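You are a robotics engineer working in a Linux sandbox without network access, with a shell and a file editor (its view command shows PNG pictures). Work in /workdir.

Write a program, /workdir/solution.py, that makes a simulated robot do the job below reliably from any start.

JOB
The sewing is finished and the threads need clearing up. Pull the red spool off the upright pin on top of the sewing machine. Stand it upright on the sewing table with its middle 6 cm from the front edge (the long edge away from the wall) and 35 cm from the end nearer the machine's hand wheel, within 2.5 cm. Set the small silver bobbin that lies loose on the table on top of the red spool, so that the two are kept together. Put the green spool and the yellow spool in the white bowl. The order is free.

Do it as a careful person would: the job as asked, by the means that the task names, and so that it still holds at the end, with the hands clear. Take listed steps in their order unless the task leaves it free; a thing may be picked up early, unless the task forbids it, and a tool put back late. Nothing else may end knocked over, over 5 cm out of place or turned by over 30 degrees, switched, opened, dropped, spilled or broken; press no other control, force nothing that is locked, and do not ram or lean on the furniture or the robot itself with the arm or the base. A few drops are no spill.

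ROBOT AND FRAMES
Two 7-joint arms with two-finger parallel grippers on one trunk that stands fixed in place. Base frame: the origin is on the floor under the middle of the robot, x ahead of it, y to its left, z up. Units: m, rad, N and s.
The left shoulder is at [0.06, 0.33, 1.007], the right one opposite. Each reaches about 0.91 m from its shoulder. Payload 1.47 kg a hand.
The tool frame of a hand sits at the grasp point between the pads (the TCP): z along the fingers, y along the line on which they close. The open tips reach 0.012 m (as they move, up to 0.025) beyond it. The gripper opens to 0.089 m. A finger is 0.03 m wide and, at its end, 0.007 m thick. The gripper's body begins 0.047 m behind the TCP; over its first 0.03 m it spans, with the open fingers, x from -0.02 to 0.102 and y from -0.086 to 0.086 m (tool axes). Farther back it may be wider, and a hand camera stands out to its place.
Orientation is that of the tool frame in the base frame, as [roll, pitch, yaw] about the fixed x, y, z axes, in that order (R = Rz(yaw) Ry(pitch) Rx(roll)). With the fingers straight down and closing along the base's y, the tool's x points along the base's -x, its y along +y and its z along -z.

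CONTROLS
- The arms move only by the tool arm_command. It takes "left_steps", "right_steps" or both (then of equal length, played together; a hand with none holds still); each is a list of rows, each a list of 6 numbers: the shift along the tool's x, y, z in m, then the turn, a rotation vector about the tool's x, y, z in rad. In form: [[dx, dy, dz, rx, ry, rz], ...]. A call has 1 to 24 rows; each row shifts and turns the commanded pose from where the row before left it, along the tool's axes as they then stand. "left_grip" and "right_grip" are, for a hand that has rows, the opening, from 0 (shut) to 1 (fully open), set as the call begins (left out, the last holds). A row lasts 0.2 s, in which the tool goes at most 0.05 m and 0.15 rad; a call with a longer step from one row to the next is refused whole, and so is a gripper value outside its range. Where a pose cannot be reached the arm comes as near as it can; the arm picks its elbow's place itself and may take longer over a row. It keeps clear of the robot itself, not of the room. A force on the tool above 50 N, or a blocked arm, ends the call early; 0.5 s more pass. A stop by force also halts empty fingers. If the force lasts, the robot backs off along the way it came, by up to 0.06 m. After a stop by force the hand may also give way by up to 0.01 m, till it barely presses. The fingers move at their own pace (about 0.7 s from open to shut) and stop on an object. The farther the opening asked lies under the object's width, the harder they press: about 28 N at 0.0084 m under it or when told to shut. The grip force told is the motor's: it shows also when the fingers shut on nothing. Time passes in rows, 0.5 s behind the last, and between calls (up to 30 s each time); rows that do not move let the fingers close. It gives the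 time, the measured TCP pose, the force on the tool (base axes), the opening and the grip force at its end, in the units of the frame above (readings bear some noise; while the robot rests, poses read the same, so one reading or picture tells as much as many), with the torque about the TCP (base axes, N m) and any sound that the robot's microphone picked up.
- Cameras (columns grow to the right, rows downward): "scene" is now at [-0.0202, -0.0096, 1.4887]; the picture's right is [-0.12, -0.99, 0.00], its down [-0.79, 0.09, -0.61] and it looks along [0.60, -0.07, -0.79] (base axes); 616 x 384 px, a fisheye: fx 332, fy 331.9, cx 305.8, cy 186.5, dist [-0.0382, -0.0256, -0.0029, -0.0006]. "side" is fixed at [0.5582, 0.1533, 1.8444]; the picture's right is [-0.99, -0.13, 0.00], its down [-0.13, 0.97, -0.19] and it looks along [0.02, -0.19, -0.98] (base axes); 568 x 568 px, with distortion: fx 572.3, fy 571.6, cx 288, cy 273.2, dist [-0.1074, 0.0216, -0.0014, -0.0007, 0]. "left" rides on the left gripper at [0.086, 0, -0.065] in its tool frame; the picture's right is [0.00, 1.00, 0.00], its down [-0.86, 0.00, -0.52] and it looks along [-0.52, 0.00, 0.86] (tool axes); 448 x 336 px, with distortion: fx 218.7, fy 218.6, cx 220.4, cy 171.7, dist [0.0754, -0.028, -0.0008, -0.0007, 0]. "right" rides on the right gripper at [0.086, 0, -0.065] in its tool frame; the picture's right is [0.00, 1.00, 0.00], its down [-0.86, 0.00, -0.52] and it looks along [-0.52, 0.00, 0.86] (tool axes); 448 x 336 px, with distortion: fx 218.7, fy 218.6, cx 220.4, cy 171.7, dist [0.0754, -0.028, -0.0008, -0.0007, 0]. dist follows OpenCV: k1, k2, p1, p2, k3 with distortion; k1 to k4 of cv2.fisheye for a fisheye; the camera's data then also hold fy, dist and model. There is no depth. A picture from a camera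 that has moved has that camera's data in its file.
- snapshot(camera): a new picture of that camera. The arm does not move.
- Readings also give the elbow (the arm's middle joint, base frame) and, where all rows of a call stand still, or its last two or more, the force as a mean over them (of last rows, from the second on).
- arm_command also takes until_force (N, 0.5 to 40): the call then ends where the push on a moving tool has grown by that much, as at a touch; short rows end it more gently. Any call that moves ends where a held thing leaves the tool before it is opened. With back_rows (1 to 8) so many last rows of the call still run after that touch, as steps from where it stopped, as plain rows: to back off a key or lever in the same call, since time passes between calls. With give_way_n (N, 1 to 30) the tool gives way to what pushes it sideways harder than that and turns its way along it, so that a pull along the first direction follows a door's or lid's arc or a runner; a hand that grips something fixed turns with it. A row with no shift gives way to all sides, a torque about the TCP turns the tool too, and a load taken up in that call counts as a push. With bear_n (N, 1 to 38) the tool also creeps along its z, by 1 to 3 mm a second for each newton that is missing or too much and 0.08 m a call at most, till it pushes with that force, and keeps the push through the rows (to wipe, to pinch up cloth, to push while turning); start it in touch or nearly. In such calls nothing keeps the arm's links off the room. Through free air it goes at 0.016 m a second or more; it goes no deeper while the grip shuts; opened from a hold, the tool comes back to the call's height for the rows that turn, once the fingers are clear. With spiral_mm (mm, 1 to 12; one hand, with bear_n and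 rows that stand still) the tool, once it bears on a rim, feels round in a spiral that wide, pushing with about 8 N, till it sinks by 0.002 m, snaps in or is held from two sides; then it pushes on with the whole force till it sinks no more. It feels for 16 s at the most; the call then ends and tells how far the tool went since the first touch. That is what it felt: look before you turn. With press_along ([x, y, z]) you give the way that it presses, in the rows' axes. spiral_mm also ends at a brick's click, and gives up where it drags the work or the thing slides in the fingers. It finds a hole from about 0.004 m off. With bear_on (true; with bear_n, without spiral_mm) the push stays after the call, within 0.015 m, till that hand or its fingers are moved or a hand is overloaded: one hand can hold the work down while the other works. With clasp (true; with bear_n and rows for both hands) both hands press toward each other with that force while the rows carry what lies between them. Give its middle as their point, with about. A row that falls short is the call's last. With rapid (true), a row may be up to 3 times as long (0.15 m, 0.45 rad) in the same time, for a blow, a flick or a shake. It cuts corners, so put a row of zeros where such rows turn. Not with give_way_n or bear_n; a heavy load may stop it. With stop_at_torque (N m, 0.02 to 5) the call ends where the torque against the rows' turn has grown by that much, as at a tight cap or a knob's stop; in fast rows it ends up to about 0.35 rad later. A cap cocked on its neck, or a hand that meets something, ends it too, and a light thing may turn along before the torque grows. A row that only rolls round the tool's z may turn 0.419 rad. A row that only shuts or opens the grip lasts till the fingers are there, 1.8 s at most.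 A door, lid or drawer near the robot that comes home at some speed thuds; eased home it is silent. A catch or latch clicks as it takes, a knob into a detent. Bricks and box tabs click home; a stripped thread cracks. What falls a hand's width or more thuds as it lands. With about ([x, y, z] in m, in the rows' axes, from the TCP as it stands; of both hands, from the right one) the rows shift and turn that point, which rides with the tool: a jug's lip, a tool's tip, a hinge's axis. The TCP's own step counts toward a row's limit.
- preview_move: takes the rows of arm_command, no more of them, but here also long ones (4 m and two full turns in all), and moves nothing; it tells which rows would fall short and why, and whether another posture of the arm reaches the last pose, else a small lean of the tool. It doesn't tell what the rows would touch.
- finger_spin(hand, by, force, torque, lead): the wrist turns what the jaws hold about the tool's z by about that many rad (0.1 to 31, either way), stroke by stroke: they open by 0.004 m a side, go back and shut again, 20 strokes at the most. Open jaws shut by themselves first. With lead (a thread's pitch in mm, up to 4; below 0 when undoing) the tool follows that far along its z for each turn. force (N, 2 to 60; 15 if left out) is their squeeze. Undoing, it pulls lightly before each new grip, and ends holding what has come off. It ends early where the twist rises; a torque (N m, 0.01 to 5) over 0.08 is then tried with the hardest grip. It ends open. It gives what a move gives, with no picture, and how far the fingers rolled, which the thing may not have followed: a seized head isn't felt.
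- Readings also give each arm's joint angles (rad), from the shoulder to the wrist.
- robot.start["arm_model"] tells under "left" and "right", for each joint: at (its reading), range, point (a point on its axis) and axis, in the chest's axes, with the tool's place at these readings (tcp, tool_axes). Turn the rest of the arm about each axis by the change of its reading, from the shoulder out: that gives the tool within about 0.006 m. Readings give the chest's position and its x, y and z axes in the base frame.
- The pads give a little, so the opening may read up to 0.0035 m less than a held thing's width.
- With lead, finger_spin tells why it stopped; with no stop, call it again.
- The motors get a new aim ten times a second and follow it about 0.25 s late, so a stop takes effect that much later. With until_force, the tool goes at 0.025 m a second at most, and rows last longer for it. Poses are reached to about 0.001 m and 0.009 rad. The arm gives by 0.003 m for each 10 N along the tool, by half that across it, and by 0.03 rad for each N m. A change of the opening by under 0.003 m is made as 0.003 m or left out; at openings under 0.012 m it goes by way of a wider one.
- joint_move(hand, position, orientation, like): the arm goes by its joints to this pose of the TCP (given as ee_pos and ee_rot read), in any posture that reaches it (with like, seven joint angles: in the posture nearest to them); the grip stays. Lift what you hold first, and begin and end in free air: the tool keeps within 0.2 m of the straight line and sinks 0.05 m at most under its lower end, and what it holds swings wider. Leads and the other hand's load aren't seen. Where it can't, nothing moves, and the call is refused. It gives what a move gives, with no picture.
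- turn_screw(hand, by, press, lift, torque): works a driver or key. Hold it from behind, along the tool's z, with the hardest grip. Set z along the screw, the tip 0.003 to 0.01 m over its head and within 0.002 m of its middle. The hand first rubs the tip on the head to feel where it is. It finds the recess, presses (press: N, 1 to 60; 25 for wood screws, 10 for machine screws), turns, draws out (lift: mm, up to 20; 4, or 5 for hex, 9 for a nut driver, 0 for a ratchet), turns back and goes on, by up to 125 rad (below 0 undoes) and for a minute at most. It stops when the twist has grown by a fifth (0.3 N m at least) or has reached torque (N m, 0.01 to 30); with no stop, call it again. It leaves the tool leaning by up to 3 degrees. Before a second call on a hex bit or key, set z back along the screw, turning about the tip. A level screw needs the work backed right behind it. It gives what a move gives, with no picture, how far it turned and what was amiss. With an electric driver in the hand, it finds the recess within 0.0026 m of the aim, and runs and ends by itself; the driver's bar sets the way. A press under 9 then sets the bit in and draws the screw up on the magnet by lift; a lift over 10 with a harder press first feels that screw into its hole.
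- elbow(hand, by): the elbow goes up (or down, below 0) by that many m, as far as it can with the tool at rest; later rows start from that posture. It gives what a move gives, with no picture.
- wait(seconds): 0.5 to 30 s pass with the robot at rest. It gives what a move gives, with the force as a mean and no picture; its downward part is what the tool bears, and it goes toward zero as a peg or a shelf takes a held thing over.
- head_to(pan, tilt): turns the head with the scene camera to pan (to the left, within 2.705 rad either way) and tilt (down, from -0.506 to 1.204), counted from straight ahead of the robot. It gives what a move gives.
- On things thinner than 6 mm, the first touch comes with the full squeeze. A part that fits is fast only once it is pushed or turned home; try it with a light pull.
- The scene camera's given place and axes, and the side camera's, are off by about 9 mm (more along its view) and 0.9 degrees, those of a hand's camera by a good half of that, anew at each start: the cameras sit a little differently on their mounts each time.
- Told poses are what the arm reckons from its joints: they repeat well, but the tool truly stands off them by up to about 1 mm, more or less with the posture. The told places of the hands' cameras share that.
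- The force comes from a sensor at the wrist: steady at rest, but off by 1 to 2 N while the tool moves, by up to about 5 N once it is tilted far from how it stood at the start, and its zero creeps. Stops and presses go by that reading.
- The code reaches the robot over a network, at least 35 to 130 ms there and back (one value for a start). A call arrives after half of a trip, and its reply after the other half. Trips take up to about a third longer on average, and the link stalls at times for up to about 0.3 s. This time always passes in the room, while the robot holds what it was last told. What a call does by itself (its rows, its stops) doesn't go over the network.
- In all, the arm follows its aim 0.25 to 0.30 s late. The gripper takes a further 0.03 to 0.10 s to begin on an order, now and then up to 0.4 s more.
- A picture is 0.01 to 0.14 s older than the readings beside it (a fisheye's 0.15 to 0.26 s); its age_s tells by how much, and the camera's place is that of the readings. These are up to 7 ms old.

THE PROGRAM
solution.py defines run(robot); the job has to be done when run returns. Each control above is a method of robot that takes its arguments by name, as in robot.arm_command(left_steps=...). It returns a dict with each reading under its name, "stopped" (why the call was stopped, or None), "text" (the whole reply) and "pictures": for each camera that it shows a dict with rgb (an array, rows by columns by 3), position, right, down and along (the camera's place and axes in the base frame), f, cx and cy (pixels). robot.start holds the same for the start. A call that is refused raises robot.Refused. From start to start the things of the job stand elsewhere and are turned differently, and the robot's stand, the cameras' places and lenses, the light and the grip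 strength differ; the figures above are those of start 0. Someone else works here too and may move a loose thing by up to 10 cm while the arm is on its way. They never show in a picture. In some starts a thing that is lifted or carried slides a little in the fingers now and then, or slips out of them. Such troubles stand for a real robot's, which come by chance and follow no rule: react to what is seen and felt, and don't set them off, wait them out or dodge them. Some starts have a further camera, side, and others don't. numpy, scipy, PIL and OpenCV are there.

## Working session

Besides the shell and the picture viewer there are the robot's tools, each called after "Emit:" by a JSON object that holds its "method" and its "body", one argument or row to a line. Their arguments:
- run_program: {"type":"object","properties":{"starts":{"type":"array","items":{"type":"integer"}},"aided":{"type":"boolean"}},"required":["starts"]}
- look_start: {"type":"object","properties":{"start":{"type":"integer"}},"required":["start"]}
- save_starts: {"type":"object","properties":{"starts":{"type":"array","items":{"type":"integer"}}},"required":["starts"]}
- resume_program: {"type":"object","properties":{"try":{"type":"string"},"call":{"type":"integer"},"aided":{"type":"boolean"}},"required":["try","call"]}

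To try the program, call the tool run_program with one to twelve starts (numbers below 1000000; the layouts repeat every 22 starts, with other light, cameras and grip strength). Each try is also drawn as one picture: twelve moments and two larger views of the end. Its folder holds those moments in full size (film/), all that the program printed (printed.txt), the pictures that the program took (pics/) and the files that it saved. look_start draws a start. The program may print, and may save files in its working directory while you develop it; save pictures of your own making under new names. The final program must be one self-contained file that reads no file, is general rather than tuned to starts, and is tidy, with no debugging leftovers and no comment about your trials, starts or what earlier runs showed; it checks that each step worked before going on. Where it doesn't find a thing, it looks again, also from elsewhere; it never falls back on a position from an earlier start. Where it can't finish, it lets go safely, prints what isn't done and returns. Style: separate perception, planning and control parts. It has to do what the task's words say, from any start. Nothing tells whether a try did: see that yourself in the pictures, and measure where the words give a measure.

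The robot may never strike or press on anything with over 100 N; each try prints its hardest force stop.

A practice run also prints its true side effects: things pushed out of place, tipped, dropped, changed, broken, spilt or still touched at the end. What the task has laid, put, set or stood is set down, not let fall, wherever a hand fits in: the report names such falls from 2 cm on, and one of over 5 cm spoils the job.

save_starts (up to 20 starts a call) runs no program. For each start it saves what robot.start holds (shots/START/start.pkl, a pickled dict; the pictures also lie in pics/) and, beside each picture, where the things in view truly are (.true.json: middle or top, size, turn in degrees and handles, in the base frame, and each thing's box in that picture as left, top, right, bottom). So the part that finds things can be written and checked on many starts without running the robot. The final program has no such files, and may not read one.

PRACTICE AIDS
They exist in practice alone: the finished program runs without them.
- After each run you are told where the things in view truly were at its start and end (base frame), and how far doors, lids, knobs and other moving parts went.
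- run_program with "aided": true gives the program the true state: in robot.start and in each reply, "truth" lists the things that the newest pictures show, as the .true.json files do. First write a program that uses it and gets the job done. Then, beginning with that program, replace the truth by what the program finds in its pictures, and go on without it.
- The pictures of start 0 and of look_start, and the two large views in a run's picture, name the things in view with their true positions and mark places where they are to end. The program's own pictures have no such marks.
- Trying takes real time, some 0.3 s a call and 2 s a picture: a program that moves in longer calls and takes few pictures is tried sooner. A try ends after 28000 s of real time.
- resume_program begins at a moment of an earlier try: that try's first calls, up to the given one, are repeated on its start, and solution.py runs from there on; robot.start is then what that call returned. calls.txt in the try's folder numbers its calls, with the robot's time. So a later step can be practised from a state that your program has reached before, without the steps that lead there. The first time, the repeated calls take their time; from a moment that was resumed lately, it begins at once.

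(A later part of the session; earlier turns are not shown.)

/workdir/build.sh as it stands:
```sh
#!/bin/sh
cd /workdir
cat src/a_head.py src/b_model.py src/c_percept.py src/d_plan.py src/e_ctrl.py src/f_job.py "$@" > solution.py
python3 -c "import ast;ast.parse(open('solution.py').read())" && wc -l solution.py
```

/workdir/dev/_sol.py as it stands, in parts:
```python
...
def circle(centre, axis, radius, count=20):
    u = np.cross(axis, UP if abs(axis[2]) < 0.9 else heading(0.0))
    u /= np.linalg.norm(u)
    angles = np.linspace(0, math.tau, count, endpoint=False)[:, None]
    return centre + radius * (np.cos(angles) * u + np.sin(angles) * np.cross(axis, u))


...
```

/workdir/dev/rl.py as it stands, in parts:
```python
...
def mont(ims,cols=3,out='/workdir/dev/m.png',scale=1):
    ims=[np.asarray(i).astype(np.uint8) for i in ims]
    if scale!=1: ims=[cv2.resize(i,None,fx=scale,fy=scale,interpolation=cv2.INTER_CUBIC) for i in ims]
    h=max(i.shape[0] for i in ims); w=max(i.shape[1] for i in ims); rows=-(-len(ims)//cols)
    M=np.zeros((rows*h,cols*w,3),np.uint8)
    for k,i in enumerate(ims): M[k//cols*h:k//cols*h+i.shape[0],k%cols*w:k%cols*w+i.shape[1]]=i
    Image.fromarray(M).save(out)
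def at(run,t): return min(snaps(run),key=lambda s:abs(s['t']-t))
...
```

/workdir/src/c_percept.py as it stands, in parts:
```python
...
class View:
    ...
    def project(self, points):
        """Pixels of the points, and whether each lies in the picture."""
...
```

```bash
cd /workdir && sed -n 305,337p src/c_percept.py; cat src/d_plan.py
```

```text
    # Flange, thread and cap, each as rings of (distance from the spool's middle, radius).
    PARTS = (((-0.0235, 0.0145), (-0.0215, 0.0145)),
             ((-0.0215, 0.0112), (-0.0145, 0.0133), (0.0195, 0.0133), (0.025, 0.0098)),
             ((0.025, 0.008), (0.028, 0.008)))

    def __init__(self, patch, name, on_white=False):
        self.patch = patch
        self.thread = (2 * thread_share(patch.colour, name) - 1) * patch.valid
        white = 2 * white_share(patch.colour, patch.view.level) - 1
        self.cap = white * patch.valid * (0.0 if on_white else 1.0)
        self.flange = np.maximum(self.cap, 0)

    def labels(self, spool):
        ring = circle(0.0, spool.axis, 1.0)
        canvas = self.patch.blank()
        parts = list(enumerate(self.PARTS, 1))
        for label, rings in parts if spool.axis @ (self.patch.eye - spool.centre) > 0 else parts[::-1]:
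            self.patch.fill(canvas, np.vstack([spool.at(z) + r * ring for z, r in rings]), label)
        return canvas

    def score(self, spool):
        labels = self.labels(spool)
        return sum(layer[labels == label].sum()
                   for label, layer in enumerate((self.flange, self.thread, self.cap), 1))

    def explained(self, spool):
        """The share of the thread in the patch that lies within the spool's outline."""
        return (self.labels(spool)[self.thread > 0] > 0).sum() / max((self.thread > 0).sum(), 1)

    def quality(self, spool):
        """How well the thread fills its outline and nothing around it, and the share that is visible."""
        labels = self.labels(spool)
# ======================================================================================
# Planning
# ======================================================================================

ARM_REACH = 0.649      # from the shoulder to the wrist
LEAST_ROOM = 0.004     # between the hand and anything that it is not meant to touch
GOOD_ROOM = 0.018
APPROACH_PLAY = 0.019  # how much wider than a thing the jaws are on the way to it
RELEASE_PLAY = 0.013


@dataclass
class Grasp:
    hand: str
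    pose: np.ndarray
    hover: np.ndarray   # where the straight approach begins
    lifted: np.ndarray
    opening: float
    cost: float

    def moved(self, shift):
        return replace(self, **{name: shifted(getattr(self, name), shift) for name in ("pose", "hover", "lifted")})

    def resembles(self, hand, pose):
        return hand == self.hand and np.abs((pose - self.pose) * (10, 10, 10, 1, 1)).sum() < 0.45


@dataclass
class Placement:
    pose: np.ndarray
    above: np.ndarray   # where the straight descent begins
    look: np.ndarray    # from where the camera sees the spot past the held thing
    depth: float
    cost: float


@dataclass
class Spot:
    """Where a thing may be set down."""
    foot: np.ndarray
    cost: float = 0.0
    lean: float = 0.0          # how far from upright the thing may be as it is let go
    rise: float = 0.025        # over the foot, where the descent begins
    depth: float = 0.012       # under the foot, where it is given up
    aside: tuple = (0.0, 0.0)  # shift of the foot: distance, and direction from the hand's azimuth


def between(start, end, step, turn):
    """Evenly spaced poses from start to end, both included."""
    change = end - start
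    count = max(1, math.ceil(np.linalg.norm(change[:3]) / step), math.ceil(np.hypot(*change[3:]) / turn))
    return np.linspace(start, end, count + 1)


def viewpoint(aim, distance, azimuth, tilt):
    """The pose from which the hand's camera looks at a point from that distance; angles in degrees."""
    pose = np.array([*aim, math.radians(azimuth), math.radians(tilt)])
    sight = np.array([-0.52, 0.0, 0.855])
    return shifted(pose, -tool_axes(pose) @ (CAMERA_IN_TOOL + distance * sight))


def grasp_pose(point, tip_height, azimuth, tilt, width):
    """The pose that has the pads around a point and their lowest corners at that height."""
    pose = np.array([point[0], point[1], tip_height, azimuth, tilt])
    side = 1.0 if tilt >= 0 else -1.0
    corner = tool_axes(pose) @ (-side * FINGER_HALF_WIDTH, 0.0, finger_tip(width))
    behind = side * 0.012 * (1 - abs(tilt) / (math.pi / 4))
    return shifted(pose, -corner - behind * heading(azimuth))


class Planner:
    """Chooses grasps, placements and routes that are in reach and clear of the obstacles."""

    def __init__(self, shoulders, loose):
        self.shoulders = shoulders
        self.solids = MACHINE + BOLTS + ROOM + list(loose)

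    def room(self, poses, opening=None, held=None):
        """Least gap between the obstacles and the hand, or what it holds, at each pose."""
        spheres = np.vstack(([] if opening is None else [hand_spheres(opening)])
                            + ([] if held is None else [held_points(held)]))
        flat = np.reshape(poses, (-1, 5))
        points = flat[:, None, :3] + spheres[:, :3] @ tool_axes(flat).transpose(0, 2, 1)
        radii = spheres[:, 3]
        low, high = points.min((0, 1)) - 0.08, points.max((0, 1)) + 0.08
        # The height of the table is known well, so the finger tips may come closer to it.
        gaps = (np.minimum(TABLE.distance(points), PLATE.distance(points)) - radii)
        gaps *= np.where(radii > 0, 1.0, 7.0)
        for solid in self.solids:
            if (solid.outline.min(0) < high).all() and (solid.outline.max(0) > low).all():
                gaps = np.minimum(gaps, solid.distance(points) - radii)
        return gaps.min(1).reshape(np.shape(poses)[:-1])

    def bearing(self, hand, point):
        offset = point[..., :2] - self.shoulders[hand][:2]
        return np.arctan2(offset[..., 1], offset[..., 0])

    def slack(self, hand, poses, wrist=1):
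        """How far the arm is from being stretched out or folded up; wrist is -1 if it has flipped."""
        offset = poses[..., :3] - self.shoulders[hand]
        along = tool_axes(poses)[..., 2]
        out = offset / np.linalg.norm(offset, axis=-1, keepdims=True) + 1.2 * UP
        out -= along * (out * along).sum(-1, keepdims=True)
        out /= np.linalg.norm(out, axis=-1, keepdims=True) + 1e-9
        span = np.linalg.norm(offset - WRIST_BACK * along - wrist * WRIST_OFFSET * out, axis=-1)
        return np.minimum(ARM_REACH - span, span - 0.19)

    def strain(self, hand, poses):
        """Cost of each pose for the arm; infinite where it is out of reach."""
        slack = self.slack(hand, poses)
        cost = (poses[..., 3] - self.bearing(hand, poses)) ** 2 + 20 * np.maximum(0.06 - slack, 0)
        cost += 1.2 * ramp(-self.slack(hand, poses, wrist=-1), -0.01, 0.02)
        return np.where(slack > 0.012, cost, math.inf)

    @staticmethod
    def tightness(room):
        return 120 * max(0.0, GOOD_ROOM - room) if room >= LEAST_ROOM else math.inf

    def grasp_poses(self, hand, thing):
        """Ways to put the jaws around a thing, as pose, opening and cost."""
        bearing, kind = self.bearing(hand, thing.centre), thing.kind
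        if thing.upright:
            ways = [(turn, kind.width, 0.0) for turn in np.radians(np.arange(-90, 91, 10))]
            tilts = np.arange(8, 73, 8)
            holds = [(0.0, kind.tip_height, 0.0)]
            holds.append((0.0, PLATE_TOP + kind.tip_height, 1.0) if kind is BOBBIN else (0.0, 0.007, 1.5))
        else:
            along = math.atan2(thing.axis[1], thing.axis[0]) - bearing
            ways = [(along + turn + skew, kind.width, abs(skew))
                    for turn in (0, math.pi) for skew in (0.0, -0.3, 0.3, -0.6, 0.6)]
            if kind is SPOOL:  # by its two ends
                ways += [(along + side * math.pi / 2, 2 * kind.half, 0.25) for side in (-1, 1)]
            tilts = np.arange(-32, 73, 8)
            holds = [(0.0, 0.003, 0.0), (0.5 * kind.half, 0.003, 0.4), (0.0, 0.009, 0.6)]
        for (turn, width, skew), tilt, (back, height, cost) in itertools.product(ways, np.radians(tilts), holds):
            if abs(wrap(turn)) < 2.4 and (back == 0 or width == kind.width):
                azimuth = bearing + wrap(turn)
                point = thing.at(-back * np.sign(thing.axis @ heading(azimuth)))
                cost += 1.5 * (tilt - kind.tilt) ** 2 + 3 * skew + HANDS.index(hand)
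                yield (grasp_pose(point, thing.bottom + height, azimuth, tilt, width),
                       width + APPROACH_PLAY + 0.035 * skew, cost)

    def complete(self, hand, thing, pose, opening, cost):
        """The grasp at a pose with the best ways in and out, or None if there are none."""
        held, back = thing.gripped(pose), -tool_axes(pose)[:, 2]
        ways_in = [back + 0.4 * UP, UP, back - 0.6 * back[2] * UP + 1e-3 * UP]
        hovers = np.array([shifted(pose, 0.06 * way / np.linalg.norm(way)) for way in ways_in])
        rooms_in = self.room(np.linspace(pose, hovers, 6), opening).min(0)
        if thing.bottom > PIN_SEAT / 2:
            lifts = np.array([shifted(pose, 0.045 * UP)])
            rooms_out = self.room(np.linspace(pose, lifts, 4), opening).min(0)
        else:
            ways_out = [0.018 * UP] + [0.012 * UP + 0.025 * heading(pose[3] + turn) for turn in (3.1, 2.3, -2.3)]
            lifts = np.array([shifted(pose, way) for way in ways_out])
            rooms_out = np.minimum(self.room(np.linspace(pose, lifts, 3), held.width).min(0),
                                   LEAST_ROOM + 2.5 * self.room(lifts, held=held))
        costs_in, costs_out = (
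            [self.tightness(room) + 0.2 * min(index, 2) if self.slack(hand, end) > 0.012 else math.inf
             for index, (room, end) in enumerate(zip(rooms, ends))]
            for rooms, ends in ((rooms_in, hovers), (rooms_out, lifts)))
        cost += max(min(costs_in), min(costs_out))
        if cost == math.inf:
            return None
        return Grasp(hand, pose, hovers[np.argmin(costs_in)], lifts[np.argmin(costs_out)], opening, cost)

    def placements(self, hand, held, spots):
        """All clear ways to set down a held thing."""
        found = []
        erect = math.atan2(held.axis[0], -held.axis[2])
        if held.kind is BOBBIN:  # it may lie on either face
            erect = BOBBIN.tilt + wrap(2 * (erect - BOBBIN.tilt)) / 2
        tilts = [erect, erect - 0.25, erect + 0.25]
        tilts += [tilt for tilt in (0.15, 0.45, 0.75, 1.05) if abs(tilt - erect) > 0.4]
        for tilt in (tilt for tilt in tilts if -0.6 < tilt < 1.62):
            lean = math.pi / 2 if abs(held.axis[1]) > 0.9 else abs(tilt - erect)
            for spot in (spot for spot in spots if lean <= spot.lean):
                for azimuth in self.bearing(hand, spot.foot) + np.radians(np.arange(-75, 76, 15)):
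                    end = np.array([0.0, 0.0, 0.0, azimuth, tilt])
                    thing = held.from_tool(end)
                    foot = spot.foot + spot.aside[0] * heading(azimuth + spot.aside[1])
                    end[:3] = foot - (*thing.centre[:2], thing.bottom)
                    above = shifted(end, spot.rise * UP)
                    look = shifted(above, 0.008 * UP - 0.04 * heading(azimuth))
                    cost = spot.cost + 2 * math.sqrt(lean) + self.strain(hand, np.array([end, above])).max()
                    if cost < math.inf:
                        found.append(Placement(end, above, look, spot.depth, cost))
        if not found:
            return []
        ends, aboves, looks = (np.array([getattr(place, name) for place in found])
                               for name in ("pose", "above", "look"))
        way_in = np.stack([shifted(ends, 0.01 * UP), (shifted(ends, 0.01 * UP) + aboves) / 2, aboves, looks])
        way_out = np.stack([shifted(ends, height * UP) for height in (0.0, 0.02, 0.05)] + [aboves, looks])
        rooms = np.minimum(self.room(way_out, held.width + RELEASE_PLAY).min(0),
                           2.5 * self.room(way_in, held=held).min(0))
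        found = [replace(place, cost=place.cost + self.tightness(room)) for place, room in zip(found, rooms)]
        return [place for place in found if place.cost < math.inf]

    def transfers(self, thing, spots, placer, earlier):
        """Grasps with a placement that suits each, the best first; those like earlier ones come late."""
        queue, order, known = [], itertools.count(), {}
        for hand in HANDS:
            for pose, opening, cost in self.grasp_poses(hand, thing):
                cost += self.strain(hand, pose) + 2 * sum(grasp.resembles(hand, pose) for grasp in earlier)
                if cost < math.inf and self.room(pose, opening) >= LEAST_ROOM:
                    heapq.heappush(queue, (cost, next(order), (hand, thing, pose, opening, cost), None))
        # Each candidate is worked out further, and queued anew, only when it is the best so far.
        while queue:
            _, _, grasp, place = heapq.heappop(queue)
            if place is not None:
                yield grasp, place
            elif not isinstance(grasp, Grasp):
                grasp = self.complete(*grasp)
                if grasp is not None:
                    heapq.heappush(queue, (grasp.cost, next(order), grasp, None))
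            else:
                held = thing.gripped(grasp.pose)
                hold = (grasp.hand, *np.round(held.centre / 0.006), *np.round(held.axis, 2))
                if hold not in known:
                    known[hold] = placer.placements(grasp.hand, held, spots)
                costs = [place.cost + 0.2 * (place.pose[3] - grasp.pose[3]) ** 2 for place in known[hold]]
                if costs:
                    heapq.heappush(queue, (grasp.cost + min(costs), next(order), grasp, known[hold][np.argmin(costs)]))

    def route(self, hand, start, goal, opening, held=None):
        """Poses of a clear way to the goal. A load stays low and over the table where it can."""
        nodes = [start, goal] + [
            shifted(end, up * UP - back * heading(end[3])) for end in (start, goal)
            for up, back in itertools.product((0.0, 0.03, 0.07, 0.14), (0.0, 0.05, 0.11)) if up or back]
        low = min(start[2], goal[2])
        for point in itertools.product((-0.32, -0.2, -0.16, -0.12), np.arange(-0.35, 0.36, 0.07),
                                       (low, low + 0.05, low + 0.11, 0.32)):
            done, left = (np.linalg.norm(end[:3] - point) for end in (start, goal))
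            nodes.append(np.r_[point, start[3:] + (goal[3:] - start[3:]) * done / (done + left + 1e-9)])
        nodes = np.array(nodes)
        rooms = self.room(nodes, opening, held)
        usable = (rooms > GOOD_ROOM) & (self.slack(hand, nodes) > 0.02)
        usable[:2] = True
        nodes, rooms = nodes[usable], rooms[usable]
        lengths = np.linalg.norm((nodes[:, None] - nodes) * (1, 1, 1, 0.1, 0.1), axis=-1)
        risks = np.ones(len(nodes))
        if held is not None:
            beyond = np.maximum(TABLE_X[0] + 0.015 - nodes[:, 0], 0)
            risks += 25 * np.maximum(nodes[:, 2] - low, 0) + 200 * beyond
        costs = lengths * (risks[:, None] + risks) / 2 + 0.03
        checked = set()
        for _ in range(400):
            total, before = dijkstra(costs, indices=0, return_predecessors=True)
            if not np.isfinite(total[1]):
                break
            chain = [1]
            while chain[0] != 0:
                chain.insert(0, before[chain[0]])
            for a, b in zip(chain, chain[1:]):
                if (a, b) not in checked:
                    if not self.is_clear(hand, nodes[[a, b]], rooms[[a, b]], opening, held):
                        costs[a, b] = costs[b, a] = 0  # no edge
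                        break
                    checked.add((a, b))
            else:
                return list(nodes[chain[1:]])
        return None

    def is_clear(self, hand, ends, rooms, opening, held):
        """Whether a straight move keeps good room, or at least what its tight ends have."""
        poses = between(*ends, 0.01, 0.06)
        gone = np.linalg.norm(poses[:, None, :3] - ends[:, :3], axis=-1)
        needed = np.minimum((rooms - 0.002 + 0.1 * gone).min(1), 0.014)
        return (self.slack(hand, poses[1:]) > 0.005).all() and (self.room(poses, opening, held) >= needed).all()


def bowl_spots(bowl):
    """Spots in the bowl; the far side first, so that the near side stays free."""
    return [Spot(bowl.centre + (Bowl.FLOOR + height) * UP, cost + 0.15 * abs(direction), lean=math.pi,
                 rise=Bowl.HEIGHT - Bowl.FLOOR - height + 0.02, depth=height + 0.012, aside=(distance, direction))
            for distance, height, cost in ((0.018, 0.0, 0.0), (0.029, 0.008, 2.0), (0.015, 0.026, 5.0))
            for direction in np.radians(np.arange(-135, 181, 45))]


def red_spots():
    """The red spool's spot, and a few close by in case it is tight there."""
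    return [Spot(RED_SPOT + (x, y, 0.0), 70 * math.hypot(x, y), lean=0.26)
            for x, y in ((0, 0), (0, -0.011), (0, 0.011), (0.011, 0), (-0.011, 0))]


def spool_top(spool):
    return [Spot(spool.at(SPOOL.half), rise=0.016, depth=0.006)]


def spare_spots(thing, others):
    """Open places on the table near a thing, away from the red spool's spot."""
    feet = [np.array([x, y, 0.0]) for x in (-0.175, -0.135) for y in np.arange(-0.29, 0.2, 0.04)]
    feet = [foot for foot in feet if np.linalg.norm(foot - RED_SPOT) > 0.08
            and all(solid.distance(foot + 0.03 * UP) > 0.05 for solid in others)]
    gaps = [np.linalg.norm((foot - thing.centre)[:2]) for foot in feet]
    # A bobbin that was taken by its rim is let go aslant, and topples onto its face.
    ways = ((0.0, 0.0, 0.8), (0.008, 2.0, 0.8)) if thing.kind is BOBBIN else ((0.0, 0.0, 0.26), (0.0, 4.0, math.pi))
    return [Spot(feet[index] + height * UP, cost + 3 * gaps[index], lean)
            for index in np.argsort(gaps)[:6] for height, cost, lean in ways]
```

```bash
cd /workdir && cat src/e_ctrl.py; cat dev/wrap.py dev/drop.py dev/ed.py
```

```text
# ======================================================================================
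# Control
# ======================================================================================

FULL_OPENING = 0.0887
MOST_ROWS = 24
TOUCH = 3.0  # N


@dataclass(frozen=True)
class Posture:
    """A pose of the right hand in the base frame, which the left hand mirrors, and joints to suit."""
    pose: tuple
    joints: tuple

    def tool(self, hand):
        pose = np.multiply(self.pose, 1 if hand == "right" else (1, -1, 1, -1, 1))
        return pose[:3], tool_axes(pose)


# Both leave the head's view of the table free. A tucked arm is also out of the other arm's way.
READY = Posture((0.66, -0.42, 1.02, -0.14, 0.26), (-0.17, 0.24, 0.03, 1.67, 0.0, 0.97, 0.0))
TUCKED = Posture((0.44, -0.41, 1.10, 0.0, 0.52), (-0.2, -0.7, 0.0, 2.45, 0.15, 0.95, -0.25))


class Body:
    """The robot's arms and cameras, addressed in the table frame."""

    def __init__(self, robot, calibration):
        self.robot, self.calibration, self.readings = robot, calibration, robot.start

    def call(self, name, **arguments):
        try:
            reply = getattr(self.robot, name)(**arguments)
        except self.robot.Refused as refusal:
            raise Trouble(f"{name} was refused: {refusal}") from refusal
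        if "left_ee_pos" in reply:
            self.readings = reply
        return reply

    def to_table(self, point):
        origin, axes = self.calibration.frame()
        return (np.array(point) - origin) @ axes

    def shoulders(self):
        chest = np.array(self.readings["chest position"])
        return {hand: self.to_table(chest + self.robot.start["arm_model"][hand]["point"][0])
                for hand in HANDS}

    def tool(self, hand):
        """Position and axes of the tool in the base frame."""
        return (np.array(self.readings[f"{hand}_ee_pos"]),
                Rotation.from_euler("xyz", self.readings[f"{hand}_ee_rot"]).as_matrix())

    def as_pose(self, hand, position, axes):
        position, axes = self.to_table(position), self.calibration.frame()[1].T @ axes
        out = position - self.shoulders()[hand]
        bearing = math.atan2(out[1], out[0])
        azimuth = bearing + wrap(math.atan2(axes[0, 1], -axes[1, 1]) - bearing)
        return np.r_[position, azimuth, math.atan2(axes[:, 2] @ heading(azimuth), -axes[2, 2])]

    def pose(self, hand):
        return self.as_pose(hand, *self.tool(hand))

    def opening(self, hand):
        return self.readings[f"{hand}_gripper_width"]

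    def rows(self, hand, poses):
        """Steps in the tool's own axes that lead from where it is through the poses."""
        origin, frame = self.calibration.frame()
        position, axes = self.tool(hand)
        rows = []
        for pose in poses:
            new_position, new_axes = origin + frame @ pose[:3], frame @ tool_axes(pose)
            turn = Rotation.from_matrix(axes.T @ new_axes).as_rotvec()
            rows.append([float(value) for value in (*((new_position - position) @ axes), *turn)])
            position, axes = new_position, new_axes
        return rows

    def can_follow(self, hand, poses):
        reply = self.call("preview_move", **{f"{hand}_steps": self.rows(hand, poses)})
        return "fall short" not in reply["text"]

    def reaches(self, hand, path):
        """Whether the arm can follow a path from its present posture, judged in coarse steps."""
        corners = [self.pose(hand), *path]
        for coarseness in (1, 2, 4, 8):
            poses = [pose for ends in zip(corners, corners[1:])
                     for pose in between(*ends, 0.05 * coarseness, 0.2 * coarseness)[1:]]
            if len(poses) <= MOST_ROWS:
                break
        return self.can_follow(hand, poses[:MOST_ROWS])

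    def move(self, hand, target, step=0.035, touch=None):
        """Go straight to a pose. With touch (N), stop at a contact and tell whether there was one."""
        options = {} if touch is None else {"until_force": touch}
        start = self.pose(hand)
        poses = between(start, target, step, min(0.11, 5 * step))[1:]
        for first in range(0, len(poses), MOST_ROWS):
            part = poses[first:first + MOST_ROWS]
            if np.abs(target - start).max() > 0.035 and not self.can_follow(hand, part):
                raise Trouble(f"the {hand} arm cannot reach that far")
            stopped = self.call("arm_command", **{f"{hand}_steps": self.rows(hand, part)}, **options)["stopped"]
            if stopped and "left the tool" in stopped:
                raise Trouble(f"the load slipped out of the {hand} hand")
            if stopped and touch is None:
                raise Trouble(f"the {hand} hand {stopped}")
            if stopped:
                return True
        error = self.pose(hand) - target
        if np.linalg.norm(error[:3]) > 0.006 or np.abs(error[3:]).max() > 0.05:
            raise Trouble(f"the {hand} hand fell short of its pose")
        return False

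    def settle(self, hand, target):
        """Go to a pose close by, to within a millimetre."""
        for _ in range(2):
            if np.abs((self.pose(hand) - target) * (1, 1, 1, 0.05, 0.05)).max() > 0.001:
                self.move(hand, target, step=0.01)

    def feel_down(self, hand, pose, depth):
        """Lower the hand through a pose until it touches; gives the height over the pose, or None."""
        height = math.inf
        for _ in range(4):
            near = shifted(pose, 0.022 * UP)
            early = self.pose(hand)[2] > near[2] + 0.005 and self.move(hand, near, step=0.004, touch=TOUCH)
            if not early and not self.move(hand, shifted(pose, -depth * UP), step=0.0015, touch=TOUCH):
                return None
            # A stop that comes early may be the sensor's noise, so it has to come twice.
            before, height = height, self.pose(hand)[2] - pose[2]
            if height < 0.003 or before - height < 0.002:
                break
        return height

    def set_opening(self, hand, opening):
        grip = min(opening / FULL_OPENING, 1.0)
        self.call("arm_command", **{f"{hand}_steps": [[0.0] * 6], f"{hand}_grip": grip})

    def grips(self, hand, width):
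        """Shut the jaws; tells whether they stopped at the width that was expected."""
        self.set_opening(hand, 0.0)
        return -0.0035 < self.opening(hand) - width < 0.006

    def has_load(self, hand):
        return self.opening(hand) > 0.008

    def is_in(self, hand, posture):
        return (np.abs(np.subtract(self.readings[f"{hand}_joint angles"], posture.joints)).max() < 0.45
                and np.linalg.norm(self.tool(hand)[0] - posture.tool(hand)[0]) < 0.02)

    def is_wound(self, hand):
        """Whether the arm would swing wide on its way to a posture."""
        joints = self.readings[f"{hand}_joint angles"]
        return abs(joints[0]) > 1.8 or abs(joints[4]) > 1.5

    def take(self, hand, posture):
        if not self.is_in(hand, posture):
            position, axes = posture.tool(hand)
            reply = self.call("joint_move", hand=hand, position=position.tolist(), like=list(posture.joints),
                              orientation=Rotation.from_matrix(axes).as_euler("xyz").tolist())
            if reply["stopped"]:
                raise Trouble(f"the {hand} arm was stopped: {reply['stopped']}")

    def view(self, camera):
        picture = self.call("snapshot", camera=camera)["pictures"][camera]
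        fingers = []
        if camera in HANDS:
            position, axes = self.tool(camera)
            fingers = [position + outline @ axes.T for outline in finger_outlines(self.opening(camera))]
        return View(camera, picture, self.calibration, fingers)




# ---- development wrapper ----
import time, pickle
_run = run
class Rec:
    def __init__(s, r):
        s.r = r; s.start = r.start; s.Refused = r.Refused; s.job = None; s.truth=None
        s.log = [('start', '', {}, dict(r.start, pictures={}))]; s.out = open('trace.txt', 'w'); s.t=0; s.fmax=0
    def say(s, *a):
        print('%6.1f' % s.t, *a, file=s.out, flush=True)
    def __getattr__(s, n):
        def f(**k):
            import sys
            fr = sys._getframe(); tags = []
            while fr:
                if isinstance(fr.f_locals.get('self'), Job) and fr.f_code.co_name != 'w': tags.append(fr.f_code.co_name)
                fr = fr.f_back
            tag = '/'.join(t for t in tags[::-1] if t not in ('work', 'do_a_step'))
            o = HOOK(s, n, k, tag) or getattr(s.r, n)(**k)
            j = s.job
            st = dict(held=j.held and (j.held.name, j.held.centre, j.held.axis), table=j.calibration.table.copy(), mounts=j.calibration.mounts.copy(),
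                      things={m: (t.centre.copy(), t.axis.copy()) for m, t in j.scene.things.items()})
            s.log.append((n, tag, k, dict(o, state=st, pictures=o.get('pictures', {}) if n == 'snapshot' else {})))
            s.t = o.get('time', s.t)
            if n == 'snapshot': s.truth = o.get('truth'); s.tag = tag
            if n == 'preview_move' and 'short' in o['text']: s.say('   preview', tag, o['text'][:150])
            if o.get('stopped') and ('as was asked' not in o['stopped'] or 'pick' in tag): s.say('   STOP', tag, o['stopped'][:120])
            if n == 'arm_command':
                for h in HANDS:
                    F = np.linalg.norm(o[h + '_contact_force'])
                    if F > 7: s.say('   force', tag, o[h + '_contact_force'])
            return o
        return f
def HOOK(s, n, k, tag): return None
def run(robot):
    np.set_printoptions(precision=3, suppress=True, linewidth=200)
    rec = Rec(robot)
    def after(cls, name, fn):
        old = getattr(cls, name)
        def w(self, *a, **k):
            t = time.process_time()
            r = old(self, *a, **k); fn(self, r, time.process_time() - t, *a, **k); return r
        setattr(cls, name, w)
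    after(Job, '__init__', lambda self, r, t, *a: setattr(rec, 'job', self))
    last = {}
    def upd(self, seen, t, view, held=None):
        line = []
        for n in NAMES:
            th = self.things.get(n)
            if th is None:
                if n in last: line.append(n + ':FORGOT'); del last[n]
                continue
            txt = ''
            if n not in last or displacement(th, last[n]) > 0.004: txt += '%s%s' % (th.centre, '' if th.axis[2] > .9 else th.axis)
            last[n] = th
            if rec.truth and n in seen and 'survey' not in rec.tag:
                kind = {'bowl': 'batter bowl', 'bobbin': 'bobbin'}.get(n, 'thread spool')
                c = [rec.job.body.to_table(x['centre']) - th.centre for x in rec.truth if x['name'] == kind]
                if c:
                    e = min(c, key=lambda v: np.linalg.norm(v[:2])); txt += '(%d,%d)' % (round(e[0] * 1e3), round(e[1] * 1e3))
            if n in seen or txt: line.append(n[:3] + txt)
        rec.say(view.camera, rec.tag, ' '.join(line), 'cpu %.1f' % t)
    after(Scene, 'update', upd)
    after(Job, 'choose_grasp', lambda self, g, t, n, *a: rec.say('GRASP', n, g and (g.hand, g.pose[:3], np.degrees(g.pose[3:]).round(), round(g.cost, 2)), 'cpu %.1f' % t))
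    after(Job, 'choose_placement', lambda self, p, t, *a: rec.say('PLACE', p.pose[:3], np.degrees(p.pose[3:]).round(), round(p.cost, 2), 'held', self.held.centre, 'cpu %.1f' % t))
    after(Body, 'feel_down', lambda self, r, t, *a: rec.say('DOWN', r and round(r, 4)))
    after(Body, 'grips', lambda self, r, t, h, k: r or rec.say('NOGRIP', self.opening(h)))
    after(Job, 'recover', lambda self, r, t: rec.say('RECOVERED'))
    after(Job, 'route', lambda self, r, t, g: (r is None or len(r) > 1 or t > 1) and rec.say('  route', r and [q[:3] for q in r], 'cpu %.1f' % t))
    try:
        _run(rec)
    finally:
        rec.say('END table', rec.job.calibration.table)
        pickle.dump(rec.log, open('log.pkl', 'wb'))

def HOOK(s, n, k, tag, S={}):
    j = s.job
    if 'rng' not in S:
        S['rng'] = rng = np.random.default_rng(int(np.asarray(s.start['pictures']['scene']['rgb']).sum()))
        S['due'] = {'red': int(rng.integers(3, 24)), 'bobbin': int(rng.integers(2, 14))}
    if n != 'arm_command' or j.held is None or 'follow' not in tag or j.held.name not in S['due']: return None
    key = j.hand + '_steps'; rows = k[key]; name = j.held.name
    if S['due'][name] > len(rows): S['due'][name] -= len(rows); return None
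    m = S['due'].pop(name)
    s.r.arm_command(**{key: rows[:m]})
    s.r.arm_command(**{key: [[0.0] * 6] * 2, j.hand + '_grip': (j.held.width + 0.008) / 0.0887})
    o = s.r.arm_command(**{key: [[0.0] * 6], j.hand + '_grip': 0.0})
    s.say('FORCED DROP', name, j.body.to_table(o[j.hand + '_ee_pos']))
    return dict(o, stopped='the held thing left the tool')
def sub(path, old, new, count=1):
    path='/workdir/src/'+path
    s=open(path).read()
    assert old in s, (path, old[:70])
    open(path,'w').write(s.replace(old,new,count))
```

```bash
cd /workdir && cat src/f_job.py; cat dev/chk.py; cat dev/rl.py
```

```text
# ======================================================================================
# The job
# ======================================================================================

NAMES = ("bowl", *SPOOLS, "bobbin")
GOALS = {"green": "the green spool in the bowl", "yellow": "the yellow spool in the bowl",
         "red": "the red spool upright on its spot", "bobbin": "the bobbin on the red spool"}
HEAD_POSES = ((0.0, 0.85), (0.0, 0.6), (0.5, 0.85), (-0.5, 0.85))  # pan and tilt

# Views for a hand's camera, as aim, distance, azimuth and tilt. The survey shows the edges of the
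# table and the plate from several sides; the search looks into the corners as well.
SURVEY = {
    "right": [((-0.10, -0.22, 0), 0.36, 0, 35), ((-0.15, -0.2, 0), 0.25, -50, 30),
              ((-0.12, -0.12, 0), 0.27, 70, 40), ((-0.10, 0.0, 0), 0.30, 20, 60)],
    "left": [((-0.13, 0.15, 0), 0.36, 0, 40), ((-0.15, 0.2, 0), 0.27, 45, 35),
             ((-0.13, 0.0, 0), 0.27, -70, 40), ((-0.10, 0.05, 0), 0.30, -20, 60)],
}
SEARCH = {
    "right": [((-0.12, -0.24, 0), 0.28, 0, 35), ((-0.14, -0.04, 0), 0.28, 20, 40),
              ((-0.02, -0.2, 0), 0.25, 40, 65), ((0.09, -0.26, 0), 0.28, 10, 60),
              ((-0.05, 0.0, 0), 0.25, 20, 75), ((0.0, 0.0, PIN_SEAT), 0.2, 25, 60),
              ((0.13, -0.1, 0), 0.3, 55, 70)],
    "left": [((-0.14, 0.14, 0), 0.28, -15, 40), ((-0.05, 0.1, 0), 0.25, -15, 75),
             ((-0.12, 0.38, 0), 0.3, 0, 40), ((0.1, 0.4, 0), 0.3, 0, 60)],
}

SPOT_TOLERANCE = 0.016   # of the red spool
STACK_TOLERANCE = 0.007  # of the bobbin on it
MOST_ROUNDS = 45
MOST_ATTEMPTS = 10       # on one thing


def label(name):
    return f"{name} spool" if name in SPOOLS else name


class Job:
    def __init__(self, robot):
        self.calibration, self.scene = Calibration(), Scene()
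        self.body = Body(robot, self.calibration)
        self.hand = None   # the one that is out of its tucked posture
        self.held = None   # what it holds, in its tool frame
        self.surveyed, self.lost = set(), set()
        self.attempts = {name: [] for name in GOALS}  # the grasps tried on each thing

    # Moving about

    def pose(self):
        return self.body.pose(self.hand)

    def planner(self, *but):
        return Planner(self.body.shoulders(), self.scene.solids(*but))

    def route(self, goal):
        return self.planner().route(self.hand, self.pose(), goal, self.body.opening(self.hand), self.held)

    def follow(self, path):
        for pose in path:
            self.body.move(self.hand, pose, 0.035 if self.held is None else 0.02)

    def go(self, goal):
        path = self.route(goal)
        if path is None or not self.body.reaches(self.hand, path):
            raise Trouble(f"the {self.hand} hand has no clear way")
        self.follow(path)

    def withdraw(self):
        """Back the hand off from where it is, the way that leaves the most room."""
        pose, planner = self.pose(), self.planner()
        back = -heading(pose[3])
        ends = [shifted(pose, 0.05 * way) for way in (UP, UP + 0.5 * back, 0.5 * UP + back, 0.1 * UP + back)]
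        rooms = [planner.room(between(pose, end, 0.01, 1.0)[1:], self.body.opening(self.hand)) for end in ends]
        self.body.move(self.hand, ends[int(np.argmax([min(room.min(), 0.01) for room in rooms]))], 0.01, touch=10)

    def park(self, posture=READY):
        hand, body = self.hand, self.body
        if hand is None:
            return
        if not (body.is_in(hand, READY) or body.is_in(hand, TUCKED)):
            nearest = TUCKED if body.is_wound(hand) else READY
            goal = body.as_pose(hand, *nearest.tool(hand))
            path = self.route(goal)
            if path is None:
                self.withdraw()
                raise Trouble(f"the {hand} hand has no clear way back")
            try:
                self.follow(path)
            except Trouble:
                if np.linalg.norm((self.pose() - goal)[:3]) > 0.15:
                    raise
            body.take(hand, nearest)
        body.take(hand, posture)
        self.hand = None if posture is TUCKED else hand

    def use(self, hand):
        """Make that hand the working one."""
        if hand != self.hand:
            self.park(TUCKED)
            self.hand = hand
            self.body.take(hand, READY)
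        if hand not in self.surveyed:
            self.survey()

    def visit(self, view):
        """Take the working hand to a viewpoint, if it is well clear and in reach."""
        pose, planner = viewpoint(*view), self.planner()
        if planner.slack(self.hand, pose) < 0.015 or planner.room(pose, self.body.opening(self.hand)) < 0.03:
            return False
        path = self.route(pose)
        if path is None or not self.body.reaches(self.hand, path):
            return False
        self.follow(path)
        return True

    # Looking

    def look(self):
        """Look with the working hand; gives the view and the names of the things that it shows."""
        view = self.body.view(self.hand)
        return view, self.scene.update(view, self.held and self.held.from_tool(self.pose()))

    def overview(self):
        self.park()
        return self.scene.update(self.body.view("scene"))

    def find_table(self):
        for pan, tilt in HEAD_POSES:
            self.body.call("head_to", pan=pan, tilt=tilt)
            view = self.body.view("scene")
            if self.calibration.locate_table(view):
                self.scene.update(view)
                self.calibration.add(view, MACHINE + self.scene.solids(margin=0.01))
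                self.scene.things.clear()
                self.scene.update(view)
                return
        raise Trouble("the sewing table is not to be seen")

    def survey(self):
        """Learn how the working hand's camera sits, and see what lies on the table."""
        views = []
        for view in SURVEY[self.hand]:
            if self.visit(view):
                views.append(self.body.view(self.hand))
                self.calibration.add(views[-1], MACHINE + self.scene.solids(margin=0.01))
        if len(views) < 2:
            raise Trouble(f"the {self.hand} hand cannot look over the table")
        self.surveyed.add(self.hand)
        for view in views:
            self.scene.update(view)
        self.park()

    def search_views(self, hand, names):
        """Views of where those things last were, then of the whole table."""
        aims = [self.scene.things[name].centre for name in sorted(names) if name in self.scene.things]
        return [(aim, 0.24, math.degrees(self.planner().bearing(hand, aim)), tilt)
                for tilt in (60, 40) for aim in aims] + SEARCH[hand]

    def search(self, names):
        """Look about until those things are seen, or else count them as lost; gives all that was seen."""
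        seen = set()
        for hand in HANDS:
            for view in self.search_views(hand, names - seen):
                if names <= seen:
                    return seen
                self.use(hand)
                if self.visit(view):
                    seen |= self.look()[1]
        for name in names - seen:
            self.scene.forget(name)
            self.lost.add(name)
        return seen

    def inspect(self):
        """See everything afresh, from close by and with the arms out of the way."""
        seen = self.search({"bobbin"} | {name for name in SPOOLS if not self.is_placed(name)})
        seen |= self.overview()
        self.search(set(NAMES) - seen - self.lost)

    # Handling

    def check_on(self, name, tolerance):
        """Look at a thing; gives how it has shifted, or None if that is more than the tolerance."""
        before = self.scene.things[name]
        view, seen = self.look()
        hiding = MACHINE + self.scene.solids(name, "bowl")
        hiding += [] if self.held is None else [self.held.from_tool(self.pose()).solid(0.006)]
        if name not in seen and view.sees(before.solid(), hiding) > 0.85:
            self.scene.forget(name)
        after = self.scene.things.get(name)
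        if after is None or displacement(after, before) > tolerance:
            return None
        return after.centre - before.centre

    def pick(self, name, grasp):
        """Take a thing up. Gives False, with the hand clear, if things have moved meanwhile."""
        hand, body = self.hand, self.body
        body.set_opening(hand, grasp.opening)
        self.go(grasp.hover)
        shift = self.check_on(name, 0.008)
        if shift is None:
            return False
        grasp = grasp.moved(shift)
        if self.planner(name).room(np.linspace(grasp.hover, grasp.pose, 6), grasp.opening).min() < LEAST_ROOM - 0.001:
            return False
        body.settle(hand, grasp.hover)
        blocked = all(body.move(hand, grasp.pose, 0.005, touch=TOUCH + 1) for _ in range(2))
        if blocked and np.linalg.norm((self.pose() - grasp.pose)[:3]) > 0.003:
            body.move(hand, grasp.hover, 0.01)
            raise Trouble(f"the fingers met something on their way to the {label(name)}")
        shift = self.check_on(name, 0.007)
        if shift is None:
            body.move(hand, grasp.hover, 0.01)
            return False
        if np.linalg.norm(shift) > 0.0025:
            grasp = grasp.moved(shift)
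            body.move(hand, grasp.pose, 0.003, touch=TOUCH + 1)
        held = self.scene.things[name].gripped(self.pose())
        if not body.grips(hand, held.width):
            body.set_opening(hand, grasp.opening)
            body.move(hand, grasp.hover, 0.01)
            raise Trouble(f"the jaws did not close on the {label(name)}")
        self.held = held
        self.scene.forget(name)
        body.move(hand, grasp.lifted, 0.01)
        return True

    def choose_placement(self, spots, tried):
        """The best placement from where the hand is; one at hand is worth more than a far one."""
        pose = self.pose()

        def cost(place):
            change = place.look - pose
            near_tried = sum(np.linalg.norm((place.pose - other.pose)[:3]) < 0.015 for other in tried)
            at_hand = np.linalg.norm(change * (1, 1, 1, 0.1, 0.1)) < 0.015
            return place.cost + 0.2 * change[3] ** 2 + 3 * near_tried - at_hand

        places = self.placer(self.held.name).placements(self.hand, self.held, spots)
        for place in sorted(places, key=cost)[:12]:
            if self.body.reaches(self.hand, [place.look, place.above, place.pose]):
                return place
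        raise Trouble(f"there is no clear place in reach for the {label(self.held.name)}")

    def placer(self, name):
        """A planner for setting a thing down; the red spool is no obstacle to the bobbin on it."""
        stacking = name == "bobbin" and self.is_placed("red")
        return self.planner(name, *(["red"] if stacking else []))

    def place(self, spots, support=None):
        """Set the held thing down on one of the spots, which follow a support if that moves."""
        hand, body, name, tried = self.hand, self.body, self.held.name, []
        looked_from = None
        for _ in range(9):
            place = self.choose_placement(spots(), tried)
            if looked_from is None or np.linalg.norm((place.look - looked_from) * (1, 1, 1, 0.1, 0.1)) > 0.015:
                self.go(place.look)
                view, _ = self.look()
                if support == "red":
                    pose = self.pose()
                    self.held = held_bobbin(view, self.held.from_tool(pose), pose[3]).in_tool(pose)
                looked_from = self.pose()
                continue
            looked_from = None
            body.settle(hand, place.above)
            if support is not None and self.check_on(support, 0.006) is None:
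                continue
            height = body.feel_down(hand, place.pose, place.depth)
            if not body.has_load(hand):
                raise Trouble(f"the {label(name)} slipped out of the fingers")
            if height is not None and height < self.held.kind.slide:
                self.release()
                return
            tried.append(place)
            body.move(hand, place.above, 0.01)
        raise Trouble(f"the {label(name)} could not be set down")

    def release(self):
        thing = self.held.from_tool(self.pose())
        self.body.set_opening(self.hand, self.held.width + RELEASE_PLAY)
        self.held = None
        self.body.move(self.hand, shifted(self.pose(), 0.05 * UP), 0.01)
        self.scene.expect(thing)
        self.check_on(thing.name, math.inf)

    def set_aside(self):
        """Set the held thing down on an open place or, failing that, on whatever is under it."""
        thing = self.held.from_tool(self.pose())
        try:
            self.place(lambda: spare_spots(thing, self.scene.solids()))
        except Trouble:
            if self.held is None or not self.body.has_load(self.hand):
                raise
            pose = self.pose()
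            self.body.feel_down(self.hand, shifted(pose, -self.held.from_tool(pose).bottom * UP), 0.01)
            self.release()

    def recover(self):
        """Empty the hand, bring it back and look again."""
        for _ in range(4):
            try:
                if self.held is not None and self.body.has_load(self.hand):
                    self.set_aside()
                elif self.held is not None:
                    self.body.set_opening(self.hand, self.held.width + RELEASE_PLAY)
                    self.held = None
                    self.withdraw()
                    self.look()
                self.overview()
                return
            except Trouble as trouble:
                print(f"While recovering: {trouble}.")

    # The sequence

    def is_placed(self, name):
        thing, bowl, red = (self.scene.things.get(key) for key in (name, "bowl", "red"))
        if thing is None:
            return False
        if name == "red":
            return stands_on_table(red) and np.linalg.norm((red.centre - RED_SPOT)[:2]) < SPOT_TOLERANCE
        if name == "bobbin":
            return (stands_on_table(red) and thing.bottom > SPOOL.half
                    and np.linalg.norm((thing.centre - red.centre)[:2]) < STACK_TOLERANCE)
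        return bowl is not None and bowl.holds(thing.centre)

    def spots_in_bowl(self):
        return [] if self.scene.bowl is None else bowl_spots(self.scene.bowl)

    def spots_on_red(self):
        return spool_top(self.scene.things["red"]) if self.is_placed("red") else []

    def steps(self):
        """What can be done now, as (thing, its spots, what they rest on), in the order of preference."""
        things = self.scene.things
        bobbin = things.get("bobbin")

        def aside(name):
            thing = things[name]
            return name, lambda: spare_spots(thing, self.scene.solids(name)), None

        loose = [name for name in ("green", "yellow") if name in things and not self.is_placed(name)]
        steps = [(name, self.spots_in_bowl, "bowl") for name in sorted(loose, key=lambda n: things[n].centre[0])]
        in_the_way = bobbin is not None and not self.is_placed("red") and (
            bobbin.bottom > SPOOL.half or np.linalg.norm((bobbin.centre - RED_SPOT)[:2]) < 0.045)
        if in_the_way or (bobbin is not None and not bobbin.upright):
            steps.append(aside("bobbin"))
        if "red" in things and not self.is_placed("red"):
            if not in_the_way or len(self.attempts["bobbin"]) >= MOST_ATTEMPTS:
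                steps += [("red", red_spots, None), aside("red")][:1 if things["red"].upright else 2]
        elif bobbin is not None and bobbin.upright and self.is_placed("red") and not self.is_placed("bobbin"):
            steps.append(("bobbin", self.spots_on_red, "red"))
        return [step for step in steps if len(self.attempts[step[0]]) < MOST_ATTEMPTS]

    def choose_grasp(self, name, spots):
        """The best grasp from which the arm can go on to set the thing down, or None."""
        thing = self.scene.things[name]
        options = self.planner(name).transfers(thing, spots, self.placer(name), self.attempts[name][:-1])
        for grasp, place in itertools.islice(options, 25):
            self.use(grasp.hand)
            if self.body.reaches(grasp.hand, [grasp.hover, grasp.pose, grasp.lifted, place.look, place.pose]):
                return grasp
        return None

    def do_a_step(self):
        """Move one thing on; gives False if there is nothing that can be done."""
        for name, spots, support in self.steps():
            thing = self.scene.things[name]
            grasp = self.choose_grasp(name, spots())
            if displacement(thing, self.scene.things.get(name, thing)) > 0.008 or name not in self.scene.things:
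                return True
            if grasp is None:
                continue
            self.attempts[name].append(grasp)
            if self.pick(name, grasp.moved(self.scene.things[name].centre - thing.centre)):
                self.place(spots, support)
                self.overview()
            return True
        return False

    def work(self):
        for hand in reversed(HANDS):
            self.body.take(hand, TUCKED)
        self.find_table()
        inspected = False
        for _ in range(MOST_ROUNDS):
            try:
                if not self.surveyed:
                    self.use(HANDS[0])
                self.lost -= set(self.scene.things)
                self.search(set(NAMES) - set(self.scene.things) - self.lost)
                if self.do_a_step():
                    inspected = False
                elif inspected:
                    return
                else:
                    self.inspect()
                    inspected = True
            except Trouble as trouble:
                print(f"Starting over: {trouble}.")
                self.recover()


def run(robot):
    job = Job(robot)
    try:
        job.work()
        job.park(TUCKED)
    except Trouble as trouble:
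        print(f"Stopping: {trouble}.")
        job.recover()
    left = [goal for name, goal in GOALS.items() if not job.is_placed(name)]
    print("Not done: " + "; ".join(left) + "." if left else "Done.")
"""replay perception on logged aided runs and list the bad sightings"""
from rl import *
import time
stats={}
for d in sorted(sum((glob.glob('/workdir/runs/'+a+'*/log.pkl') for a in sys.argv[1:]),[])):
    run=d.split('/')[-2]
    for s in snaps(run):
        if 'find_table' in s['tag'] or not s['truth']: continue
        sc=s['scene']; sc.errors={n:1 for n in sc.things}; seen=sc.update(s['view'],s['held'])
        for n in seen:
            th=sc.things[n]; kind={'bowl':'batter bowl','bobbin':'bobbin'}.get(n,'thread spool')
            c=[t for t in s['truth'] if t[0]==kind]
            if not c: print(run,s['t'],n,'NOT IN TRUTH',th.centre); continue
            t=min(c,key=lambda t:np.linalg.norm((t[1]-th.centre)[:2])); e=np.linalg.norm((t[1]-th.centre)[:2]); up=t[2] is None or t[2]<30 or t[2]>150
            inb=n in SPOOLS and sc.bowl is not None and sc.bowl.holds(th.centre)
            stats.setdefault((s['view'].camera,kind,inb),[]).append(e)
            if not inb and (e>0.006 or (n!='bowl' and up!=th.upright)): print(run,s['t'],s['view'].camera,s['tag'][-24:],n,th.centre,th.axis,'true',t[1],t[2],'slant %.2f'%s['view'].slant(th.centre))
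for k,v in sorted(stats.items()): print(k,len(v),np.percentile(v,[50,90,100])*1e3)
"""replay helper: load new-style logs"""
import pickle,glob,sys,os
src=''.join(open('/workdir/src/'+f).read() for f in('a_head.py','b_model.py','c_percept.py','d_plan.py','e_ctrl.py','f_job.py'))
open('/workdir/dev/_sol.py','w').write(src); sys.path.insert(0,'/workdir/dev')
from _sol import *
from PIL import Image
np.set_printoptions(precision=3,suppress=True,linewidth=200)
class Fake:
    def __init__(s,start): s.start=start; s.Refused=KeyError
    def snapshot(s,camera): return s.o
def snaps(run,final=True):
    L=pickle.load(open(f'/workdir/runs/{run}/log.pkl','rb')); fk=Fake(L[0][3])
    for i,(n,tag,k,o) in enumerate(L):
        if n!='snapshot':
            if 'left_ee_pos' in o: last=o
            continue
        st=o['state']; cal=Calibration(); cs=L[-1][3]['state'] if final else st
        cal.table,cal.mounts=cs['table'],cs['mounts']
        b=Body(fk,cal); b.readings=last; fk.o=o; v=b.view(k['camera'])
        sc=Scene()
        for m,(c,a) in st['things'].items(): sc.expect(Bowl(c) if m=='bowl' else Thing(m,c,a))
        held=st['held'] and k['camera'] in HANDS and Thing(*st['held']).from_tool(b.pose(k['camera'])) or None
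        T=[(t['name'],b.to_table(t['centre']),t.get('tilt')) for t in o.get('truth',[]) if t['name'] in('bobbin','thread spool','batter bowl')]
        yield dict(i=i,t=o.get('time',last['time']),tag=tag,view=v,scene=sc,held=held,truth=T,body=b,rgb=o['pictures'][k['camera']]['rgb'])
def mont(ims,cols=3,out='/workdir/dev/m.png',scale=1):
    ims=[np.asarray(i).astype(np.uint8) for i in ims]
    if scale!=1: ims=[cv2.resize(i,None,fx=scale,fy=scale,interpolation=cv2.INTER_CUBIC) for i in ims]
    h=max(i.shape[0] for i in ims); w=max(i.shape[1] for i in ims); rows=-(-len(ims)//cols)
    M=np.zeros((rows*h,cols*w,3),np.uint8)
    for k,i in enumerate(ims): M[k//cols*h:k//cols*h+i.shape[0],k%cols*w:k%cols*w+i.shape[1]]=i
    Image.fromarray(M).save(out)
def at(run,t): return min(snaps(run),key=lambda s:abs(s['t']-t))
def crop(s,p,r=30,k=5):
    c=s['view'].project(np.array(p))[0].round().astype(int); im=np.pad(np.asarray(s['rgb']),((r,r),(r,r),(0,0)))
    c=np.clip(c,0,np.array(s['rgb'].shape[1::-1])-1)
    return cv2.resize(im[c[1]:c[1]+2*r,c[0]:c[0]+2*r],None,fx=k,fy=k,interpolation=cv2.INTER_CUBIC)
```

```bash
cd /workdir && ./build.sh && ls runs && cd dev && cat > t1.py <<'E'
from rl import *
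a=at('007_start1000',145.3); b=at('011_start1011',23.1); c=at('007_start1000',23.9)
ims=[]
for s,p in((a,(0.13,0.377,0.068)),(b,(-0.128,0.085,0.006)),(c,None)):
    im=np.array(s['rgb']).copy()
    if p is not None:
        q=s['view'].project(np.array(p))[0].astype(int); cv2.circle(im,tuple(map(int,q)),14,(255,0,255),1)
    ims.append(im); print(s['t'],s['tag'],s['truth'])
mont(ims,3)
E
python3 t1.py
```

```text
1800 solution.py
003_start0
004_start0
005_start2
005_start8
006_start105
006_start204
006_start313
006_start412
006_start520
006_start627
006_start770
006_start865
007_start1000
007_start1001
008_start1002
008_start1003
008_start1004
008_start1005
008_start1006
008_start1007
008_start1008
008_start1009
009_start1007
010_start1006
011_start1010
011_start1011
011_start1012
011_start1013
011_start1014
011_start1015
145.3 pick/check_on/look [('thread spool', array([-0.002, -0.   ,  0.231]), 0), ('bobbin', array([-0.135, -0.089,  0.006]), 0), ('thread spool', array([-0.143,  0.125,  0.042]), 0), ('batter bowl', array([-0.156,  0.114,  0.034]), 0), ('thread spool', array([-0.167,  0.103,  0.042]), 0)]
23.1 use/survey [('thread spool', array([-0.003,  0.002,  0.231]), 0), ('bobbin', array([-0.028, -0.263,  0.006]), 0), ('thread spool', array([-0.13 , -0.101,  0.023]), 0), ('batter bowl', array([-0.172,  0.111,  0.034]), 0), ('thread spool', array([-0.078, -0.287,  0.023]), 0)]
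23.9 use/survey [('thread spool', array([-0.002, -0.   ,  0.231]), 0), ('bobbin', array([-0.135, -0.089,  0.006]), 0), ('thread spool', array([-0.069, -0.178,  0.023]), 0), ('batter bowl', array([-0.156,  0.114,  0.034]), 0), ('thread spool', array([ 0.022, -0.329,  0.023]), 0)]
```

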